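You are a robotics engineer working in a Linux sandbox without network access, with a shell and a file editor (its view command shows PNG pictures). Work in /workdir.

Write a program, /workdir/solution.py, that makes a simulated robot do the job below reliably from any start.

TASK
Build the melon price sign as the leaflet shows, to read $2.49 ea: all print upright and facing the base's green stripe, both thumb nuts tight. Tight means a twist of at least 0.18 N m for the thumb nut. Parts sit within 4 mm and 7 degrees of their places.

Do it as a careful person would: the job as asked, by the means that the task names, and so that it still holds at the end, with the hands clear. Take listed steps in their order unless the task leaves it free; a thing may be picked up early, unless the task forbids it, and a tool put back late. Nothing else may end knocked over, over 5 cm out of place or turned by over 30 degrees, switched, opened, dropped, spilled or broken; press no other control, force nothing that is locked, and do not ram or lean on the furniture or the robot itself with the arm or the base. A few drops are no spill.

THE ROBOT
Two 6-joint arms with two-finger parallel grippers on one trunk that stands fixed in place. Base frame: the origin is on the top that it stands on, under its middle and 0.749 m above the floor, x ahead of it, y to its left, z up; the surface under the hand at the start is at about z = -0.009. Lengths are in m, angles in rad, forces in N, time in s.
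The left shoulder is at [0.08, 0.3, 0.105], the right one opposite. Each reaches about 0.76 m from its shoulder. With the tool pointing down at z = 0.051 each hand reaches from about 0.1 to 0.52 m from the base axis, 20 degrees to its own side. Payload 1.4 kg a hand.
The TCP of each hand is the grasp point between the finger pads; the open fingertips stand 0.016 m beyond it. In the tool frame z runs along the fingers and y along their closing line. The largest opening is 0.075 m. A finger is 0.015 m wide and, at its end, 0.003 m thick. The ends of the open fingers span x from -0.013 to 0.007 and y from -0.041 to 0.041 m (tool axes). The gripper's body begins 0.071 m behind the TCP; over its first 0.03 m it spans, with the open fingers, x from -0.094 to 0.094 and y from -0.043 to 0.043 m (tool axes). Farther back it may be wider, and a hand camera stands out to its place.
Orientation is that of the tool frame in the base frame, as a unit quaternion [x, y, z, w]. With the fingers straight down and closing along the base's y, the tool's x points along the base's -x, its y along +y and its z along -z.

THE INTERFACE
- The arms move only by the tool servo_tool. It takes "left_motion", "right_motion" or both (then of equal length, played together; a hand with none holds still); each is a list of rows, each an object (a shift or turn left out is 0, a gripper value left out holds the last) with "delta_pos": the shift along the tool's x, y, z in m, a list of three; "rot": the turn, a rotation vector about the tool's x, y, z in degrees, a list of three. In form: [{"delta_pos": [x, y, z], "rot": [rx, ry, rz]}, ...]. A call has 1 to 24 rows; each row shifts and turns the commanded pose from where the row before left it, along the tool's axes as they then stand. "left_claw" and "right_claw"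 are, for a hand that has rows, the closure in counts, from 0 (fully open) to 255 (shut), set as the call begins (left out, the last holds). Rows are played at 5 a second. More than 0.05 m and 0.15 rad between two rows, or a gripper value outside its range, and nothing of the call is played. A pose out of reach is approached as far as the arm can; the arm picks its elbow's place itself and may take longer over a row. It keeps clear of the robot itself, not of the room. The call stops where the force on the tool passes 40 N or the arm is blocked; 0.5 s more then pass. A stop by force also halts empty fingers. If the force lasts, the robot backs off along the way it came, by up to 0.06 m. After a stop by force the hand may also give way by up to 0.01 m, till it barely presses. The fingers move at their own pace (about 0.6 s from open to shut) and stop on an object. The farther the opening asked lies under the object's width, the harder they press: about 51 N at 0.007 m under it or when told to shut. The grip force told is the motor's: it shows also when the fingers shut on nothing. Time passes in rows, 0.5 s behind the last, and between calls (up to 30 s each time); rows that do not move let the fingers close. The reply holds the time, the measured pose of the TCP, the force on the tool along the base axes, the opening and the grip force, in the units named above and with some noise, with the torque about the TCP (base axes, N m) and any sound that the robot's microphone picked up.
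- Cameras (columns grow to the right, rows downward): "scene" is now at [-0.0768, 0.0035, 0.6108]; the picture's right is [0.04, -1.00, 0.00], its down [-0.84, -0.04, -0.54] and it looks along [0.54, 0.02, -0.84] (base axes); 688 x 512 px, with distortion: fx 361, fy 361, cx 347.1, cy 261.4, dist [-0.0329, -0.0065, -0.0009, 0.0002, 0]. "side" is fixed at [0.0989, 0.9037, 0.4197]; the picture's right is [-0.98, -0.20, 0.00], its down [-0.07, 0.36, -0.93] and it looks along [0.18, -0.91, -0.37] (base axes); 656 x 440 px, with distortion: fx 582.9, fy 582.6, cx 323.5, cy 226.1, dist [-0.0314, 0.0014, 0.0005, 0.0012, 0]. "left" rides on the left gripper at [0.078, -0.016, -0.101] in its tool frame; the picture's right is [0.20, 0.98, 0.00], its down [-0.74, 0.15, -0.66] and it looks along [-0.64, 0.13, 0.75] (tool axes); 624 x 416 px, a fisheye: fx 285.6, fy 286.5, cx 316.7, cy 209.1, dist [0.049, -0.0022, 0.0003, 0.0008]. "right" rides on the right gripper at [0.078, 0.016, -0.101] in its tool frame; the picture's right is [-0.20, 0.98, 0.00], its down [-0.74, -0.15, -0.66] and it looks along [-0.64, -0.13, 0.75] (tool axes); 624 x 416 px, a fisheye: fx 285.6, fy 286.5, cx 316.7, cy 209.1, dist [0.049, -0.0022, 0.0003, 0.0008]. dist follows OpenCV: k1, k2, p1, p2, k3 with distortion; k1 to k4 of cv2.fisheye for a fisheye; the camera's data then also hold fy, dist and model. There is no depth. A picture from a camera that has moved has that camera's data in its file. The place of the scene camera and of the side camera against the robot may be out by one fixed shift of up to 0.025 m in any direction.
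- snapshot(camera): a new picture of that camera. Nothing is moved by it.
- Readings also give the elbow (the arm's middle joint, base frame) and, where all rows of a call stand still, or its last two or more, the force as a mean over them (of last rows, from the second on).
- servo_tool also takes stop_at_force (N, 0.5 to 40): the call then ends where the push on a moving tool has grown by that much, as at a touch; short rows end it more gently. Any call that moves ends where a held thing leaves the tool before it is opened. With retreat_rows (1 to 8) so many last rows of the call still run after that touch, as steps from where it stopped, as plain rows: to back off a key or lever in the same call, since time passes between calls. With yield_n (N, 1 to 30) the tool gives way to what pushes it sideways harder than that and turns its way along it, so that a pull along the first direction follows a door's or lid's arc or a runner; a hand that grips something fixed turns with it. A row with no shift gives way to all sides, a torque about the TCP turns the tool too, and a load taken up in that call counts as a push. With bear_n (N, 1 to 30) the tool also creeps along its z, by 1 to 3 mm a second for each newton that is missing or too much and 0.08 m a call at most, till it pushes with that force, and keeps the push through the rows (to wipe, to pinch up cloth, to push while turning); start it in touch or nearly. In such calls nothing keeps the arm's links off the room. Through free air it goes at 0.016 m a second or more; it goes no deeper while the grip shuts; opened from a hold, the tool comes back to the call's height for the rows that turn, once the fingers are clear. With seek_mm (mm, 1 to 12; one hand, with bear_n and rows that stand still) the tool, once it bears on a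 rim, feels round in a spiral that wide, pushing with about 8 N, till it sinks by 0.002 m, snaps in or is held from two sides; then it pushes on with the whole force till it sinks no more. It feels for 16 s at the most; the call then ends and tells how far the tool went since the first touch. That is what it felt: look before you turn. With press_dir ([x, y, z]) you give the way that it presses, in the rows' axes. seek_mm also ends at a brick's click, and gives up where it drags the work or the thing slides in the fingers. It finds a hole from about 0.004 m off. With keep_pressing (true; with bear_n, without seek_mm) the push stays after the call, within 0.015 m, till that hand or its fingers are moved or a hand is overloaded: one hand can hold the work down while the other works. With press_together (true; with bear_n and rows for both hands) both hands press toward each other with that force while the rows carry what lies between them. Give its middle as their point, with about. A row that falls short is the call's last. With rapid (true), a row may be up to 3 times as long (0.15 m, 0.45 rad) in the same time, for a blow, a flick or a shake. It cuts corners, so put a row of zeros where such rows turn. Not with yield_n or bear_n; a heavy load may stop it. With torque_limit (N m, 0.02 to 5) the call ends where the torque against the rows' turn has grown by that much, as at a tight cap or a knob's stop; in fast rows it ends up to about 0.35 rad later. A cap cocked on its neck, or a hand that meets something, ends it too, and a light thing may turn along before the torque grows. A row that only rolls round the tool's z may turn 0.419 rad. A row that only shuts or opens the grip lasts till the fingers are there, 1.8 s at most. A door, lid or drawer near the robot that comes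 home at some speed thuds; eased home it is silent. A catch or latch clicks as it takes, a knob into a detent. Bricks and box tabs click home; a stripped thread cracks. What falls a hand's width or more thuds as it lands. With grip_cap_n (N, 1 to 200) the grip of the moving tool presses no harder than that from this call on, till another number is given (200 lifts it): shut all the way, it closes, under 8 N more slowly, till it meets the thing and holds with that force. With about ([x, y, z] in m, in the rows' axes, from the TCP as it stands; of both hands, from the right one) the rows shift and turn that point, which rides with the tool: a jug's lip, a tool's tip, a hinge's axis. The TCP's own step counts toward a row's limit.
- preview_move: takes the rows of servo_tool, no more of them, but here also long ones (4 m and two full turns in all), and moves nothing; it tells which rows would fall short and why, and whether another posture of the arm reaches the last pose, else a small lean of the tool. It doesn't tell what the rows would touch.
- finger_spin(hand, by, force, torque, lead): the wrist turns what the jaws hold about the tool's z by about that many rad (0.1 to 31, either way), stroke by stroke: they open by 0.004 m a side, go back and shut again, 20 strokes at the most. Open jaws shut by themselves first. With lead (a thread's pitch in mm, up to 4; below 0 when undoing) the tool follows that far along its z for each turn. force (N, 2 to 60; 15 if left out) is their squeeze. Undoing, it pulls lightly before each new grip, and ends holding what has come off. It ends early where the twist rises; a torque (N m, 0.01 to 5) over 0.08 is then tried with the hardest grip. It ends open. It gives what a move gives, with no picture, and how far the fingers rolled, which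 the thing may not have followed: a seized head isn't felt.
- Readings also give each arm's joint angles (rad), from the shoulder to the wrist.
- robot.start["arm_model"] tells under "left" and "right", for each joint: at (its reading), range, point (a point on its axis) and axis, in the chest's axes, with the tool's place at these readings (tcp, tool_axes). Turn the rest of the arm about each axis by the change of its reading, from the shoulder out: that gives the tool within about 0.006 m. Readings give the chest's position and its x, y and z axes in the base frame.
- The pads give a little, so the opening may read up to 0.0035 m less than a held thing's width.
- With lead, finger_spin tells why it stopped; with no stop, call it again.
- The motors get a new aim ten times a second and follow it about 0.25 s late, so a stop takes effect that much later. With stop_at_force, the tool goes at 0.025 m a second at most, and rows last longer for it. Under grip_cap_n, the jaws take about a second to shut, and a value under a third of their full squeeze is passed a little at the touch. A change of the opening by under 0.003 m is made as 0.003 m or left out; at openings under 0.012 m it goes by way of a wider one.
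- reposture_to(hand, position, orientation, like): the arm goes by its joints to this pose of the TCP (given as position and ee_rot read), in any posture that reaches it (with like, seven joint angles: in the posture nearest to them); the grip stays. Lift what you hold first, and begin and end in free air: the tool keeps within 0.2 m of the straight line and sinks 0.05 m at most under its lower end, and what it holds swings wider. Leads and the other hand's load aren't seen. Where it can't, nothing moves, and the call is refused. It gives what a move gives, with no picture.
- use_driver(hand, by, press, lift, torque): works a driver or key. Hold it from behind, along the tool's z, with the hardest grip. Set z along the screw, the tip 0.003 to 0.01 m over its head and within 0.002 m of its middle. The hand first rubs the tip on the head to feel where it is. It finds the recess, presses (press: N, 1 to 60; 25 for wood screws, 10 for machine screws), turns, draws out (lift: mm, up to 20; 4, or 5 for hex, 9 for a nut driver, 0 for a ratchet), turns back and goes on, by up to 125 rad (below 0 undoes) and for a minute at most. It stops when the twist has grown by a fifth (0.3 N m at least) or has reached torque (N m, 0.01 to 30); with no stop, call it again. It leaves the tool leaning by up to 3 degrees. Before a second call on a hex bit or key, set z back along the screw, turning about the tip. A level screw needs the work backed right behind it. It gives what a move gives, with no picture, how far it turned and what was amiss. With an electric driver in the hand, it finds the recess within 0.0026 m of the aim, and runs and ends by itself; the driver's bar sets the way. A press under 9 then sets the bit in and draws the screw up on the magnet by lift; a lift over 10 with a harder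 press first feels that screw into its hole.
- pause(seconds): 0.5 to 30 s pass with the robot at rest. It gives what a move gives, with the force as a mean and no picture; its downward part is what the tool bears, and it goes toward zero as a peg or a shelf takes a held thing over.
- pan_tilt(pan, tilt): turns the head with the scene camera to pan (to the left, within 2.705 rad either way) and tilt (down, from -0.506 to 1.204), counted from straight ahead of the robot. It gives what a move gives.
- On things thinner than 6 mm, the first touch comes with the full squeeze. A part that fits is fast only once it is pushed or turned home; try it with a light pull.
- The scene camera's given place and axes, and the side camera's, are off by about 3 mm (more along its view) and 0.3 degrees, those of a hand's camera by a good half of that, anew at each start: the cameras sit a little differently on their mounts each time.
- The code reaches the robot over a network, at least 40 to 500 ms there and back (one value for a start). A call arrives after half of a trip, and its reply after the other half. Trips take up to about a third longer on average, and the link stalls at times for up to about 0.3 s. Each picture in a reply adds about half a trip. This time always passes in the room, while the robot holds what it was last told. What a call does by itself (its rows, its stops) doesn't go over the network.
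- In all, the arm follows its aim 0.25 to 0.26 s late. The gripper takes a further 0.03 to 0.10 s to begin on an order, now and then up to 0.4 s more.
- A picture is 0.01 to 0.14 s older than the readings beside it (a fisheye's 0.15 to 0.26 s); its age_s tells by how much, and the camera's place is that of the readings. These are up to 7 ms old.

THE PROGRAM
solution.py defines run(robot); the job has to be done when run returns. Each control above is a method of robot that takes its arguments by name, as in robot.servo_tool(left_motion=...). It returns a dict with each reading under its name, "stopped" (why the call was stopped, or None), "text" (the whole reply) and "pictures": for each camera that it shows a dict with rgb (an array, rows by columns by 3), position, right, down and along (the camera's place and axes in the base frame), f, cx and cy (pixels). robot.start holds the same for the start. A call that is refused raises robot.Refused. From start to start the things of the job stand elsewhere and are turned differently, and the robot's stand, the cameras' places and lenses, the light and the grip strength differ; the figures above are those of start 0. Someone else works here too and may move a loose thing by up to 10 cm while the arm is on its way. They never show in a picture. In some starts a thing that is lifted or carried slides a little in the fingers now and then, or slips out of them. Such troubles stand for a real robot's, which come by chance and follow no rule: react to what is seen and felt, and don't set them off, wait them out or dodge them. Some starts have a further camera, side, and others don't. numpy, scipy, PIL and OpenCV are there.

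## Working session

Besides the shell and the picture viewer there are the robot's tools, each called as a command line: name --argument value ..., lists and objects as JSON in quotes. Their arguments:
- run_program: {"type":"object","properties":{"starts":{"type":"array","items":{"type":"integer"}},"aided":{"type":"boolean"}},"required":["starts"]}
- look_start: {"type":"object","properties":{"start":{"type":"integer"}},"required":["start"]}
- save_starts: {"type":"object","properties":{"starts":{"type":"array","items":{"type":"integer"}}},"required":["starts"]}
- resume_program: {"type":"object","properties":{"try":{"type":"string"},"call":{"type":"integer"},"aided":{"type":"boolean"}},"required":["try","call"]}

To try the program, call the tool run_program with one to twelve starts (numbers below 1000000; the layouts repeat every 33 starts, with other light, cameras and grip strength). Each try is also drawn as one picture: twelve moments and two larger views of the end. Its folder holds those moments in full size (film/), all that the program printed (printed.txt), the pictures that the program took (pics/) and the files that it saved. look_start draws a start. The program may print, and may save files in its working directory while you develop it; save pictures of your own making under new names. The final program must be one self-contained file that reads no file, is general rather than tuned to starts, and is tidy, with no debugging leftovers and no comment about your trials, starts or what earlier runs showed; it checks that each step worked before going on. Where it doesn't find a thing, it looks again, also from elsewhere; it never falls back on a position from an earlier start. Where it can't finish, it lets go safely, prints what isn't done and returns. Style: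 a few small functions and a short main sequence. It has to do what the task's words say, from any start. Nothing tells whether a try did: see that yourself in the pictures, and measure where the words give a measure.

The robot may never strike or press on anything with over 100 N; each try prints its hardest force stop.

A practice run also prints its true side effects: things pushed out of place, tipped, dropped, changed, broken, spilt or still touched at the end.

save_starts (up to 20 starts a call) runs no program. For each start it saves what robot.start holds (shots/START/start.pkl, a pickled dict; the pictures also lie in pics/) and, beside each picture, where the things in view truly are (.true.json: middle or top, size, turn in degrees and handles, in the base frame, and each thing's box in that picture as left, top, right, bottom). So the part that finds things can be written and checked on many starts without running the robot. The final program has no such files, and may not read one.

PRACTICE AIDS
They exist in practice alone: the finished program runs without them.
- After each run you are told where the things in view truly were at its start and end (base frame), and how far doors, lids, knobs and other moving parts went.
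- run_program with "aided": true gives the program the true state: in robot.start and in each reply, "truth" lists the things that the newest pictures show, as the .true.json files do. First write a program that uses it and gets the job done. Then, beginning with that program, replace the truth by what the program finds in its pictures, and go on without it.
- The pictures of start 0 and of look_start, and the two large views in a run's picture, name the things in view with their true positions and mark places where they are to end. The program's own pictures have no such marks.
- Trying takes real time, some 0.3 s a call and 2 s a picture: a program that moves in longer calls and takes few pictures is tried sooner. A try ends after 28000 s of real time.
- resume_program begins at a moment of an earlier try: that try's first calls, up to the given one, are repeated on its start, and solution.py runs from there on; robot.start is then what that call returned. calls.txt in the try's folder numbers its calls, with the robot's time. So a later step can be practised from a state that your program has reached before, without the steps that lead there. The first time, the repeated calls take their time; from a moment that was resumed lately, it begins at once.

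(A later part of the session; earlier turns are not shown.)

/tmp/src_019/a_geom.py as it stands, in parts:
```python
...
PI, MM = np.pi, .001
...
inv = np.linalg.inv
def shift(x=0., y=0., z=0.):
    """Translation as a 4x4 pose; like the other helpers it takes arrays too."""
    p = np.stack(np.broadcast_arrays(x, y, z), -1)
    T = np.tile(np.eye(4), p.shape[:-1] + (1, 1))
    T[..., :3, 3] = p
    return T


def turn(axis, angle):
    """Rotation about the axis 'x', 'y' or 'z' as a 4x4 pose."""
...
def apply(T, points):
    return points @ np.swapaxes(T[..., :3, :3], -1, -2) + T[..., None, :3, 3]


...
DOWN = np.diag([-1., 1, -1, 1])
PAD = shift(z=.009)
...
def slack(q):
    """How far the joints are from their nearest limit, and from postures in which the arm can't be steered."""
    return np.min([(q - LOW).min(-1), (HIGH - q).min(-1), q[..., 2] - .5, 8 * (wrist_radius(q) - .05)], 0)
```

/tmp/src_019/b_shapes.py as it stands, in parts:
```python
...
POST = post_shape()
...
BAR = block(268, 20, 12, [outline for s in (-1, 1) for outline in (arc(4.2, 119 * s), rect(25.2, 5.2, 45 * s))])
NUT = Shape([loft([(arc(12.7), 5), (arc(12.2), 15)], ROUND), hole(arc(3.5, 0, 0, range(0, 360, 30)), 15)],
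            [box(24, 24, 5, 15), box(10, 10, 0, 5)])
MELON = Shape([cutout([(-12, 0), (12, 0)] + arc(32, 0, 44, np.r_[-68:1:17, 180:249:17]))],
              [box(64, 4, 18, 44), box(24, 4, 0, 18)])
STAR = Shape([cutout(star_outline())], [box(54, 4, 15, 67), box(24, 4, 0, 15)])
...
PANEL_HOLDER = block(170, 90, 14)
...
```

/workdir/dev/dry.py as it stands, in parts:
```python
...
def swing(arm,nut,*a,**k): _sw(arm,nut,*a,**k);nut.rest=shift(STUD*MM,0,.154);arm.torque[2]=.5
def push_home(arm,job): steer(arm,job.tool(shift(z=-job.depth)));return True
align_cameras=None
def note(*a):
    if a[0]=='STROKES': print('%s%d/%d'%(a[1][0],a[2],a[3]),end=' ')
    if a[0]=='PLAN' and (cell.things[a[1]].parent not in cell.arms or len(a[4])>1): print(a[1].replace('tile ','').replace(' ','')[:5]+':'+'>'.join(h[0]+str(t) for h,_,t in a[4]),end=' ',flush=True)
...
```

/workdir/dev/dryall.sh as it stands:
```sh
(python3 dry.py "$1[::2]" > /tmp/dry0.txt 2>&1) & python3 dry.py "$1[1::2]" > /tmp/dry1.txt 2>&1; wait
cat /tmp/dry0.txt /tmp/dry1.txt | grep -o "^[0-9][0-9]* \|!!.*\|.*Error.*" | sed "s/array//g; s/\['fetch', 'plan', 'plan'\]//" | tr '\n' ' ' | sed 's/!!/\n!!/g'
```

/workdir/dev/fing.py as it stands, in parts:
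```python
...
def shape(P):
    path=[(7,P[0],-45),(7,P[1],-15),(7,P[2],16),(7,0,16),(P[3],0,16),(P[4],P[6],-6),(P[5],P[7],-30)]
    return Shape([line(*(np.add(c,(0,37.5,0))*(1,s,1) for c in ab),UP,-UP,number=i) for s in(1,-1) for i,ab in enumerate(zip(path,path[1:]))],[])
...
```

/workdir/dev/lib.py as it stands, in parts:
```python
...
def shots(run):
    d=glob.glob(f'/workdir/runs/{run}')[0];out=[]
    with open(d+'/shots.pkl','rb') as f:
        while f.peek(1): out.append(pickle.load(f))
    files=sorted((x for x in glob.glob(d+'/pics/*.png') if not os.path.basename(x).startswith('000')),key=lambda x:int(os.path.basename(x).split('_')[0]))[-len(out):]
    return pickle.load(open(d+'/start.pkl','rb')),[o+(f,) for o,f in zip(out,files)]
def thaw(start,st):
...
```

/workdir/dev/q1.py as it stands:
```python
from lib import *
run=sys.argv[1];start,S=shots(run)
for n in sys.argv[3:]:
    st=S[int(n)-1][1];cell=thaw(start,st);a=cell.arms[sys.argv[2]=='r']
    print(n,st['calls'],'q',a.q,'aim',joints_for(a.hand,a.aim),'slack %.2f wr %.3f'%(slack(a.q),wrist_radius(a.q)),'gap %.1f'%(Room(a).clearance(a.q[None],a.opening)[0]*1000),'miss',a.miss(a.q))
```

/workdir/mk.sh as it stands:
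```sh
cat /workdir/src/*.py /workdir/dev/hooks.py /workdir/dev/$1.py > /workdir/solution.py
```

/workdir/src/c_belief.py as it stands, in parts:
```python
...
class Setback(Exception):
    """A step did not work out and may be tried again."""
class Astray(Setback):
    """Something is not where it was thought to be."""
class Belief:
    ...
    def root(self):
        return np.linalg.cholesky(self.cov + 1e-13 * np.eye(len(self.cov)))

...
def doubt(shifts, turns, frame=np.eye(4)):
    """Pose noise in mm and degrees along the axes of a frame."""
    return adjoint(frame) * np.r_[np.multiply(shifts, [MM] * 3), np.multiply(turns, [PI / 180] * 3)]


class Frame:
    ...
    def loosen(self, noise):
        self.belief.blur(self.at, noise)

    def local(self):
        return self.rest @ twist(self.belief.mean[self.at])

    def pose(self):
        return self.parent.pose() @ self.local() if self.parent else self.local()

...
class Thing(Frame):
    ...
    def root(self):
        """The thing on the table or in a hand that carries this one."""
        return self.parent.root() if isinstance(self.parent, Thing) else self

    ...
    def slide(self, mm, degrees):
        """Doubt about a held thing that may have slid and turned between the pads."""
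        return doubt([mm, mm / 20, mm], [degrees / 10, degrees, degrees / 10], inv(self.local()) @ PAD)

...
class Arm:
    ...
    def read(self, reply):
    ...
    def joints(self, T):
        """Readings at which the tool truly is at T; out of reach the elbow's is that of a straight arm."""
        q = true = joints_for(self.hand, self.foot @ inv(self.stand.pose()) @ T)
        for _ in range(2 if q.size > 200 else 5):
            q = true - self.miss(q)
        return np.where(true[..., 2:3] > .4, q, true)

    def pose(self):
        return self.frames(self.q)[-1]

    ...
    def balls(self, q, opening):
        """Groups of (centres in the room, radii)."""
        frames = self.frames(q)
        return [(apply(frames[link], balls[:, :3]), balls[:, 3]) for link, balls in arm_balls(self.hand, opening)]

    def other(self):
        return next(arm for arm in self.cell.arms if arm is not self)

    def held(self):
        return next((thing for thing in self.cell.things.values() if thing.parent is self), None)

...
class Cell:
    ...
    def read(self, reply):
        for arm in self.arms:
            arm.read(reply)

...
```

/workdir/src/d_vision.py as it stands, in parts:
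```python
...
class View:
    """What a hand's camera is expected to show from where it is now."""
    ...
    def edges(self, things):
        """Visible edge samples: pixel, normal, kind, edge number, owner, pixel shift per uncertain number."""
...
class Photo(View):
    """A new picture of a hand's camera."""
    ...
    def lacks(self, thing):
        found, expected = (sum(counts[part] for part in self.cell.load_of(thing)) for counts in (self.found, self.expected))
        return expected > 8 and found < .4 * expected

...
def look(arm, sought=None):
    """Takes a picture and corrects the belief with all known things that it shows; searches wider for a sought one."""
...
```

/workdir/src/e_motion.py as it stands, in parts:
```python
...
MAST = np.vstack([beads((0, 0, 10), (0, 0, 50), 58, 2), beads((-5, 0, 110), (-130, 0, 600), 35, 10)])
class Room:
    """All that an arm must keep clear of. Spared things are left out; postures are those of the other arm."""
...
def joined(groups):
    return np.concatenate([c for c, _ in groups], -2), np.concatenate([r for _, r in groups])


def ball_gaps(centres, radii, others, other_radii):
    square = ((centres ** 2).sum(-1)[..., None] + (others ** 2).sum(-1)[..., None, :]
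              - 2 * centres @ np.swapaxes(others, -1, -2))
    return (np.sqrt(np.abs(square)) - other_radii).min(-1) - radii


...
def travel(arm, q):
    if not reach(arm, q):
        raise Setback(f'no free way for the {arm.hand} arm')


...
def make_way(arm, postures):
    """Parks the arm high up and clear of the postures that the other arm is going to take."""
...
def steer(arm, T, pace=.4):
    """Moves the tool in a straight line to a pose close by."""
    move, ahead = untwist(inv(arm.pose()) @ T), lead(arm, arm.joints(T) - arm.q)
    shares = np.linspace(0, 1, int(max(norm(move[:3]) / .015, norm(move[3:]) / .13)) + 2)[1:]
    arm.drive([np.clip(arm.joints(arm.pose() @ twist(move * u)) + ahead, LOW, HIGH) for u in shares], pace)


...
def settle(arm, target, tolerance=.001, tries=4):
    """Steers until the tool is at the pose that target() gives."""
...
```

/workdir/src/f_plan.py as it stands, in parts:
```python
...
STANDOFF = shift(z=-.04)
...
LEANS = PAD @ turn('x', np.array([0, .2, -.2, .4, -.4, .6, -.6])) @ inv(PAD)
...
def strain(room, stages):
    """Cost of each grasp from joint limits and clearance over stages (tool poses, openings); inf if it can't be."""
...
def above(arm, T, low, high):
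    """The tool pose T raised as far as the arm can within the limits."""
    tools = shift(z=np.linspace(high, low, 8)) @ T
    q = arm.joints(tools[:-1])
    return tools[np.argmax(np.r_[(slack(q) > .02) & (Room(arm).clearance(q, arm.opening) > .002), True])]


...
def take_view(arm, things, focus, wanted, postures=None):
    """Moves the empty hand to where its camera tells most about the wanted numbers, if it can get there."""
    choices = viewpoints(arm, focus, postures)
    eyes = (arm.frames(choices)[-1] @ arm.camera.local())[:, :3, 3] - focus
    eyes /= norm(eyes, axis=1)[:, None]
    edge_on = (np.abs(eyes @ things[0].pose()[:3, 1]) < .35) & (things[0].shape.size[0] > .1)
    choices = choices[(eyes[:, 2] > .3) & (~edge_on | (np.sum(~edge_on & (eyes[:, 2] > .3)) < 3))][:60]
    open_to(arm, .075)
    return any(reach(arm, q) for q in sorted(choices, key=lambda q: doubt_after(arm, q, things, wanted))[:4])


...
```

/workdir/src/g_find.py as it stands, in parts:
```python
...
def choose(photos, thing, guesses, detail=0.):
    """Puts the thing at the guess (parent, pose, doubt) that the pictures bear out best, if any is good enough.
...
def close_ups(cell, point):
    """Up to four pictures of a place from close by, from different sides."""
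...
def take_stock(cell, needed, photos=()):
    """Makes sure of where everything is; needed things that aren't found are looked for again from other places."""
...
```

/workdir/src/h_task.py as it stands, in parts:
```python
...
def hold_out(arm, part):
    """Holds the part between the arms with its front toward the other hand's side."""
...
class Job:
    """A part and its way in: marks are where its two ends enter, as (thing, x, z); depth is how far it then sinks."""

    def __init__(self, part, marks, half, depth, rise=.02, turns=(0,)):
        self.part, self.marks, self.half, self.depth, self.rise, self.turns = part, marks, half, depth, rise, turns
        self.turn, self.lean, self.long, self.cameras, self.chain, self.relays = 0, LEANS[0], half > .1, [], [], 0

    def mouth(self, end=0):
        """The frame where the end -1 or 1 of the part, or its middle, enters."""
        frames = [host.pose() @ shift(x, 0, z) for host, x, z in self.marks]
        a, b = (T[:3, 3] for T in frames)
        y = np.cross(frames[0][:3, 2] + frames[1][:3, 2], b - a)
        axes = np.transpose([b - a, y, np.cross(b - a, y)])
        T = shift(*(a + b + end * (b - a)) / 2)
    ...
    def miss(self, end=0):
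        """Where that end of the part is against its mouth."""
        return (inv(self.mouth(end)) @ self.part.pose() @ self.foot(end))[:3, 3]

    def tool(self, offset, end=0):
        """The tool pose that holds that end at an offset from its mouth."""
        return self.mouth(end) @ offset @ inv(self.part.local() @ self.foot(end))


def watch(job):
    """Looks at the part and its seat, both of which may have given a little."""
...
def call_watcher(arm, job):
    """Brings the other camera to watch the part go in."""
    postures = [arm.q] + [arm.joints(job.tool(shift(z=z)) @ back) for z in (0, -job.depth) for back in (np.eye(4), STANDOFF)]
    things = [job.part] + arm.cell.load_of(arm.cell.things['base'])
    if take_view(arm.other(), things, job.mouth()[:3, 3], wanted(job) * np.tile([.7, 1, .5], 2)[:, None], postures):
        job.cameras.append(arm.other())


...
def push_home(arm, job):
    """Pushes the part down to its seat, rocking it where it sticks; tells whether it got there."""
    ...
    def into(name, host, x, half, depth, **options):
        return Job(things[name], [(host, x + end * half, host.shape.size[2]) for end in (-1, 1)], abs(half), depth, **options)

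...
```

```bash
cd /workdir && ./ed <<'E'
@@ c sub
        return doubt([mm, mm / 20, mm], [degrees / 10, degrees, degrees / 10], inv(self.local()) @ PAD)
==
        by_edges = self.shape.size[1] < .01 and abs(self.local()[1, 1]) < .5
        return doubt([mm, mm / 20, mm], degrees * np.array([.3, 3, .3] if by_edges else [.1, 1, .1]), inv(self.local()) @ PAD)
@@ c sub
[3 if self.root().shape is PANEL_HOLDER else .5, .1, .2])
==
[3 if self.root().shape is PANEL_HOLDER else .2 if self.shape is BAR else .5, .1, .2])
@@ h sub
doubt([1, .5, 1], [.7, 1.2, .7], grasp))
==
doubt(.5, .7, grasp))
    part.loosen(part.slide(1, 1.5))
@@ f span
def doubt_after(arm, q, things, wanted):
==
    cov = 9 * arm.cell.belief.cov
==
def doubt_after(arm, q, other_q, things, wanted):
    """Variance left in the wanted combinations of numbers after a picture of things, with the arms at these readings."""
    here, arm.q, arm.other().q = (arm.q, arm.other().q), q, other_q
    *_, numbers, _, H = View(arm).edges(things)
    arm.q, arm.other().q = here
@@ f sub
def take_view(arm, things, focus, wanted, postures=None):
    """Moves the empty hand to where its camera tells most about the wanted numbers, if it can get there."""
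==
def take_view(arm, things, focus, wanted, postures):
    """Moves the empty hand to where its camera will tell most about the wanted numbers, clear of the other arm's postures."""
@@ f sub
 & (things[0].shape.size[0] > .1)
==
 & (things[0].shape not in (POST, NUT))
@@ f sub
doubt_after(arm, q, things, wanted))[:4])
==
doubt_after(arm, q, postures[0], things, wanted))[:4])
@@ h sub
    postures = [arm.q] + [arm.joints(job.tool(shift(z=z)) @ back) for z in (0, -job.depth) for back in (np.eye(4), STANDOFF)]
==
    postures = [arm.joints(job.tool(shift(z=z)) @ back) for z in (.006, -job.depth) for back in (np.eye(4), STANDOFF)] + [arm.q]
@@ h span
def put_down(arm):
==
    tools, openings = spots @ inv(part.local())
==
def put_down(arm):
    """Sets the held part on a free patch of the table, if possible where both arms reach it; upright if it stands well."""
    cell, part, room = arm.cell, arm.held(), Room(arm, postures=[])
    x, y, yaw = cell.random.uniform([.14, -.5, -PI], [.5, .5, PI], (3000, 3)).T
    spots = cell.table.pose() @ shift(x, y) @ turn('z', yaw)
    if part.shape not in (NUT, BAR):
        spots = spots @ shift(z=max(apply(part.local(), part.shape.points)[:, 2].max(), .016)) @ DOWN @ part.local()
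@@ h sub
def hand_over(arm, part, grasp, width):
==
def find_in_hand(part):
    """Finds anew, with both cameras, how a held part sits between the fingers."""
    arm = part.parent
    hold_out(arm, part)
    photos = close_ups(arm.cell, (arm.pose() @ PAD)[:3, 3]) + [Photo(arm)]
    slips = PAD @ shift(z=np.array([[0], [.008]])) @ turn('y', np.linspace(-1, 1, 11)) @ inv(PAD)
    choose(photos, part, [(arm, T, part.slide(4, 4)) for T in slips.reshape(-1, 4, 4) @ part.rest], detail=.25)


def hand_over(arm, part, grasp, width):
@@ h span
    """A part and its way in: marks
==
        self.turn, self.lean, self.long,
==
    """A part and its way in: marks are where its two ends enter, as (thing, x, z); depth is how far it then sinks.

    It comes down from the height rise, keeping aside along x from the part next to it."""

    def __init__(self, part, marks, half, depth, rise=.02, aside=0., turns=(0,)):
        self.part, self.marks, self.half, self.depth = part, marks, half, depth
        self.rise, self.aside, self.turns = rise, aside, turns
@@ h sub
*shift(z=self.depth + np.array([.009, self.rise]))])
==
*shift(self.aside, 0, self.depth + np.array([.009, self.rise]))])
@@ h sub
.018, .012, rise=.07) for i, sign in enumerate(['$', '2.', '4', '9', 'ea'])]
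    jobs += [into('post 1', base, -.116, .012, .019, rise=.07), into('post 2', base, .116, -.012, .019, rise=.07)]
==
.018, .012, rise=.07, aside=.007)
            for i, sign in enumerate(['$', '2.', '4', '9', 'ea'])]
    jobs += [into(f'post {i}', base, -.116 * s, .012 * s, .019, rise=.07, aside=-.009) for i, s in ((1, 1), (2, -1))]
@@ h span
    photos = [look(camera) for camera in job.cameras]
==
def shake(cell):
==
    photos = [look(camera) for camera in job.cameras]
    note('   ..', job.miss(-1) * 1000, job.miss(1) * 1000, arm.cell.last[arm.hand + '_contact_force'])
    job.unseen = (job.unseen + 1) * any(arm.held() and photo.lacks(job.part) for photo in photos)
    if job.unseen > 4:
        raise Astray(f'the {job.part.name} has shifted in the hand')
    return photos


@@ h span
def bring(arm, job):
==
    if not push_home(arm, job):
==
def bring(arm, job):
    """Carries the part over its seat, where both cameras see it."""
    def overhead():
        return above(arm, job.tool(shift(job.aside)), .01, job.rise)

    make_way(arm.other(), [arm.joints(job.tool(shift(z=z))) for z in (0, job.rise)])
    travel(arm, arm.joints(overhead()))
    job.cameras, job.unseen = [arm], 0
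    if watch(job)[0].lacks(arm.cell.things['base']):
        raise Astray('the base is not where it was')
    call_watcher(arm, job)
    watch(job)
    settle(arm, overhead, .002)


def put_in(arm, job, ends, slants):
    """Lowers the part and lets these ends enter one after the other, each at its slant."""
    steer(arm, job.tool(shift(job.aside, 0, .009) @ slants[0], ends[0]), pace=.2)
    watch(job)
    for end, slant in zip(ends, slants):
        note('STEP', end)
        if not any(enter(arm, job, end, slant) for _ in range(4)):
            raise Setback(f'the {job.part.name} does not go in')


def tip_in(arm, job):
    """Puts a topper's tab in corner first, slides it to the end of the slot and rights it."""
    tools = np.array([job.tool(turn('y', TIP * end), end) for end in (-1, 1)])
    end = 2 * np.argmin(strain(Room(arm, postures=[]), [(tools, np.full(2, arm.opening))]).clip(0, 50) - slack(arm.joints(tools))) - 1
    put_in(arm, job, [end], [shift(-.003 * end) @ turn('y', TIP * end)])
    for angle in np.linspace(TIP, 0, 4):
        steer(arm, job.tool(shift(.0015 * end, 0, -.006) @ turn('y', angle * end), end), pace=.15)
        watch(job)


def seat(arm, job):
    bring(arm, job)
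    if job.part.shape in (MELON, STAR):
        tip_in(arm, job)
    elif job.long:
        ends = int(np.sign((inv(job.mouth()) @ arm.camera.pose())[0, 3])) * np.array([1, -1])
        put_in(arm, job, ends, shift(-.002 * ends * (job.part.shape is not BAR)) @ turn('y', .052 * ends[0]))
    else:
        put_in(arm, job, [0], [np.eye(4)])
@@ h sub
def enter(arm, job, end=0, slant=np.eye(4)):
==
def enter(arm, job, end, slant):
@@ h sub
THREAD = .005
==
THREAD = .005
TIP = .22
@@ h sub
                    take_stock(cell, [cell.things['base'], job.part])
==
                    take_stock(cell, [cell.things['base'], job.part])
                    if job.part.parent in cell.arms:
                        find_in_hand(job.part)
E
sed -n 1,54p src/a_geom.py; grep -n "self.turn, self.lean" src/h_task.py
```

```text
import collections
import itertools

import cv2
import numpy as np
from scipy.spatial.transform import Rotation

# ---------------------------------------------------------------- geometry

PI, MM = np.pi, .001
norm = np.linalg.norm
inv = np.linalg.inv


def shift(x=0., y=0., z=0.):
    """Translation as a 4x4 pose; like the other helpers it takes arrays too."""
    p = np.stack(np.broadcast_arrays(x, y, z), -1)
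    T = np.tile(np.eye(4), p.shape[:-1] + (1, 1))
    T[..., :3, 3] = p
    return T


def turn(axis, angle):
    """Rotation about the axis 'x', 'y' or 'z' as a 4x4 pose."""
    i, j = {'x': (1, 2), 'y': (2, 0), 'z': (0, 1)}[axis]
    T = np.tile(np.eye(4), np.shape(angle) + (1, 1))
    T[..., i, i] = T[..., j, j] = np.cos(angle)
    T[..., j, i] = np.sin(angle)
    T[..., i, j] = -T[..., j, i]
    return T


def twist(d):
    """Pose from a shift and a rotation vector."""
    T = np.eye(4)
    T[:3, 3], T[:3, :3] = d[:3], cv2.Rodrigues(np.array(d[3:], float))[0]
    return T


def untwist(T):
    return np.r_[T[:3, 3], Rotation.from_matrix(T[:3, :3]).as_rotvec()]


def adjoint(T):
    """Carries small twists from the frame T into the frame that T is given in."""
    A = np.zeros((6, 6))
    x, y, z = T[:3, 3]
    A[:3, :3] = A[3:, 3:] = T[:3, :3]
    A[:3, 3:] = np.array([[0, -z, y], [z, 0, -x], [-y, x, 0]]) @ T[:3, :3]
    return A


def apply(T, points):
    return points @ np.swapaxes(T[..., :3, :3], -1, -2) + T[..., None, :3, 3]
177:        self.turn, self.lean, self.long, self.cameras, self.chain, self.relays = 0, LEANS[0], half > .1, [], [], 0
```

```bash
cd /workdir && ./ed <<'E'
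@@ h sub
        self.turn, self.lean, self.long, self.cameras, self.chain, self.relays = 0, LEANS[0], half > .1, [], [], 0
==
        self.turn, self.lean, self.long = 0, LEANS[0], half > .1
        self.cameras, self.chain, self.relays, self.unseen = [], [], 0, 0
E
cat > dev/unseen.py <<'E'
import glob,re,sys,collections
T=collections.defaultdict(list)
for f in sorted(glob.glob('/workdir/runs/%s/log.txt'%sys.argv[1])):
    n=0;best=0;lack=False;out=[];t0=None
    for l in open(f):
        w=l.split()
        if len(w)<2: continue
        if w[1]=='PLAN': name=l.split('PLAN ')[1].split(' call')[0];key=name.replace(' ','')[-7:]
        if w[1]=='STEP' and t0 is None: t0=int(w[0])
        if w[1]=='pic' and t0:
            for m in re.finditer(re.escape(key)+r':(\d+)/(\d+)',l): lack|=int(m[2])>8 and int(m[1])<.4*int(m[2])
        if w[1]=='..': n=(n+1)*lack;best=max(best,n);lack=False
        if w[1] in('SITS','SETBACK'):
            if best>2: out.append((name,w[0],w[1],best))
            if w[1]=='SITS' and t0: T[name.split()[0]].append(int(w[0])-t0)
            n=best=0;t0=None
    if out: print(f[-16:-8],out[:5])
for k,v in T.items(): v.sort();print(k,v[len(v)//2],v[-3:],end='; ')
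E
python dev/unseen.py "023*"; cd dev; sed -i 's/^def push_home/def find_in_hand(p): pass\ndef push_home/' dry.py; bash dryall.sh "[2,14]"; cat /tmp/dry0.txt /tmp/dry1.txt | cut -c1-520
```

```text
start104 [('tile 4', '343', 'SITS', 5)]
start113 [('cross bar', '1799', 'SITS', 5), ('melon topper', '3091', 'SETBACK', 6)]
start116 [('melon topper', '2450', 'SITS', 5)]
tile 41 [63, 65, 81]; post 49 [71, 74, 76]; origin 100 [112, 137, 138]; name 89 [101, 127, 133]; cross 75 [86, 93, 132]; nut 41 [59, 61, 108]; melon 39 [48, 63, 88]; star 39 [39, 43, 48]; 2  14  2 view 4.3 $:r-10 2.:r-20 4:r-20 9:r-20 ea:r-15 post1:l-25 post1:l-25 post1:l-25 post2:r53 view 4.3 origi:r25 namep:r10 cross:r-35 nut1:r-20 nut1:r-20 nut1:r-20 r137/14 nut2:r-20 r144/14 melon:l-40 start:l-53 sim 915 s, cpu 59 s
14 view 2.8 $:r-10 2.:r0 4:r-20>l-120>r-10 4:r-20>l-120>r-5 4:l-120>r-10 9:r-15>l-140>r-30 9:r-15>l-140>r-25 9:l-140>r-25 ea:r-30>l-140>r-10 ea:r-30>l-140>r-10 ea:l-140>r-5 post1:r-53>l-120>r20 post1:r-35>l120>r20 post1:r-40>l-160>r20 post1:r-40>l-120>r-5 post1:l-120>r-5 post2:l-30 view 4.7 origi:r-20 namep:r-30 cross:r-40 nut1:r-30 nut1:r-30 nut1:r-30 r82/25 nut2:r-20 r130/14 melon:r-30>l-160>r-40 melon:r-30>l-160>r-40 melon:l-160>r-40 start:l-53>r180>l-53 start:l-52>r180>l-60 start:r-180>l-60 sim 1248 s, cpu 104 
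```

```bash
cd /workdir && ./ed <<'E'
@@ h sub
    if job.unseen > 4:
        raise Astray(f'the {job.part.name} has shifted in the hand')
    return photos
==
    return photos
@@ h sub
        if job.miss(end)[2] > .01:
==
        if job.unseen > 5:
            raise Astray(f'the {job.part.name} has shifted in the hand')
        if job.miss(end)[2] > .01:
E
grep -m1 -B4 -A3 "SETBACK" runs/023_start110/log.txt | sed 's/  */ /g' | cut -c1-165; grep -c "out of reach" runs/023*/log.txt | tr '\n' ' ' | sed 's/runs.023_start//g; s/.log.txt//g'; grep -h "out of reach" runs/023*/log.txt | head -3; grep -B6 -A1 "STOP.*left the tool" runs/023_start111/log.txt | cut -c1-150
```

```text
1024 pic 218 l [-1.5 0.1 0.1] post2:43/45
1024 PLAN post 2 call 850 [('left', [0.0, 0.094], -60)] 0.11
1030 pic 219 l [0.6 0.2 0.3] post2:44/46
1030 .. [ -0.2 -11.3 55.3] [ -0.2 -11. 55.8] [-3.4, 4.3, -2.8]
1034 SETBACK the left arm is held back
1036 pic 220 l [0. 0.5 0.1] post2:45/47
1041 PLAN post 2 call 861 [('left', [0.0, 0.094], -62)] 0.09
1046 pic 221 l [ 0.6 -0.4 0.5] post2:48/49
101:1 104:2 105:4 107:4 110:0 111:0 112:0 113:0 114:0 115:1 116:0 117:1 4067 right hand out of reach, approached as far as the arm can: row 3 (row 3: joint 6 at its end (1 is at the shoulder); short by 0.008 m and 0.0 rad)
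 491 right hand out of reach, approached as far as the arm can: row 20 (row 20: the arm would meet the robot's body; short by 0.008 m and 0.052 rad)
 496 right hand out of reach, approached as far as the arm can: row 1 (row 1: the arm would meet the robot's body; short by 0.009 m and 0.052 rad)
1340    moved cross bar [13.9 39.1 12.3 38.3] [4.3 0.9 0.  0.  0.  6.6]
1340   pic 307 r [ 0.3 -1.1  0.8] 
1345   pic 308 r [ 1.6  0.3 -0.1] 
1350   pic 309 r [ 0.1  0.2 -0.3] 
1355   pic 310 r [-0.1  0.  -0.1] 
1361 GRIP 19.80
1362 STOP stopped in row 10 (right hand): the held thing left the tool; the commanded pose is now the measured one
1362 stopped in row 10 (right hand): the held thing left the tool; the commanded pose is now the measured one
```

```bash
cd /workdir && (cd dev; python q1.py 023_start110 l 219 220 221 222 | cut -c1-130); grep -h "out of reach" runs/023*/log.txt | sed 's/hand out of reach, approached as far as the arm can//; s/(1 is at the shoulder)//' | cut -c1-150 | tail -10; awk '$2>1029 && $2<1037' runs/023_start110/calls.txt | tr '\n' '|'
```

```text
219 853 q [-0.85  0.71  0.91  0.53 -0.47 -0.36] aim [-0.85  0.73  0.87  0.53 -0.48 -0.36] slack 0.41 wr 0.502 gap 73.1 miss [ 0.03
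220 860 q [-0.85  0.69  0.96  0.49 -0.48 -0.35] aim [-0.85  0.69  0.94  0.48 -0.49 -0.35] slack 0.46 wr 0.499 gap 73.8 miss [ 0.02
221 864 q [-0.85  0.68  0.99  0.45 -0.47 -0.34] aim [-0.85  0.69  0.97  0.43 -0.49 -0.34] slack 0.49 wr 0.499 gap 74.6 miss [ 0.03
222 872 q [-0.86  0.68  1.17  0.28 -0.47 -0.35] aim [-0.86  0.66  1.16  0.25 -0.48 -0.35] slack 0.67 wr 0.501 gap 31.8 miss [ 0.03
 487 left : row 1 (row 1: the arm would meet the robot's body; short by 0.004 m and 0.0 rad)
 488 left : row 1 (row 1: the arm would meet the robot's body; short by 0.008 m and 0.017 rad)
 489 left : row 1 (row 1: the arm would meet the robot's body; short by 0.01 m and 0.017 rad)
 490 left : row 1 (row 1: the arm would meet the robot's body; short by 0.01 m and 0.017 rad)
 568 left : row 11 (row 11: joint 4 at its end ; short by 0.013 m and 0.035 rad)
 808 right : row 23 (row 23: the arm would meet the robot's body; short by 0.006 m and 0.0 rad)
 814 right : row 1 (row 1: the arm would meet the robot's body; short by 0.011 m and 0.017 rad)
2032 right : row 1 (row 1: the arm can't take that pose from this posture; short by 0.0 m and 0.052 rad)
2135 left : row 6 (row 6: the arm can't take that pose from this posture; short by 0.025 m and 0.017 rad)
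 918 right : row 1 (row 1: the arm would meet the robot's body; short by 0.005 m and 0.0 rad)
852 1029.6 s pause|853 1029.7 s snapshot|854 1030.9 s servo_tool|855 1031.9 s servo_tool|856 1032.7 s servo_tool|857 1033.5 s servo_tool|858 1034.8 s servo_tool|859 1035.9 s pause|860 1036.0 s snapshot|
```

```bash
cd /workdir/dev && cat > body.py <<'E'
from lib import *
for f in sorted(glob.glob('/workdir/runs/%s/log.txt'%sys.argv[1])):
    L=open(f).read().split('\n');S=None;seen=-99
    for i,l in enumerate(L):
        if "robot's body" in l:
            nx=[x for x in L[i:] if '  pic ' in x]
            if not nx: continue
            n=int(nx[0].split()[2])
            if n<seen+6 or int(nx[0].split()[0])>int(l.split()[0])+5: continue
            seen=n
            if S is None: start,S=shots(f.split('/')[-2])
            cell=thaw(start,S[n-1][1]);a=cell.arms['right hand' in l];G=a.balls(a.q,a.opening);O=a.other().balls(a.other().q,.075)
            m=[ball_gaps(c,r,MAST[:,:3],MAST[:,3]).min() for c,r in G];o=[ball_gaps(c,r,*joined(G[:3])).min() for c,r in G[4:]]
            print(f.split('/')[-2],n,a.hand,a.q,'mast %d (g%d) own %d (g%d) other %d'%(1000*min(m),np.argmin(m),1000*min(o),4+np.argmin(o),1000*ball_gaps(*joined(G),*joined(O)).min()),a.pose()[:3,3],[x for x in L[:i] if 'PLAN' in x][-1][10:22])
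E
python body.py "0[12][93]_*"
```

```text
023_start104 112 right [ 2.35 -0.82  2.85  0.64 -0.86  1.07] mast 40 (g10) own 28 (g4) other 9 [ 0.07 -0.1   0.08] tile ea call
023_start107 188 right [-1.2  -0.59  2.62  0.54  0.86  0.65] mast 123 (g1) own 23 (g8) other 407 [ 0.23 -0.45  0.08] post 2 call 
023_start117 168 right [-0.04 -0.88  2.44  1.12 -0.25 -0.37] mast 195 (g0) own -1 (g8) other 52 [ 0.19 -0.33  0.1 ] post 1 call 
```

```bash
cd /workdir && bash mk.sh m3 && python -c "import ast;ast.parse(open('solution.py').read())"
```

```text
(no output)
```

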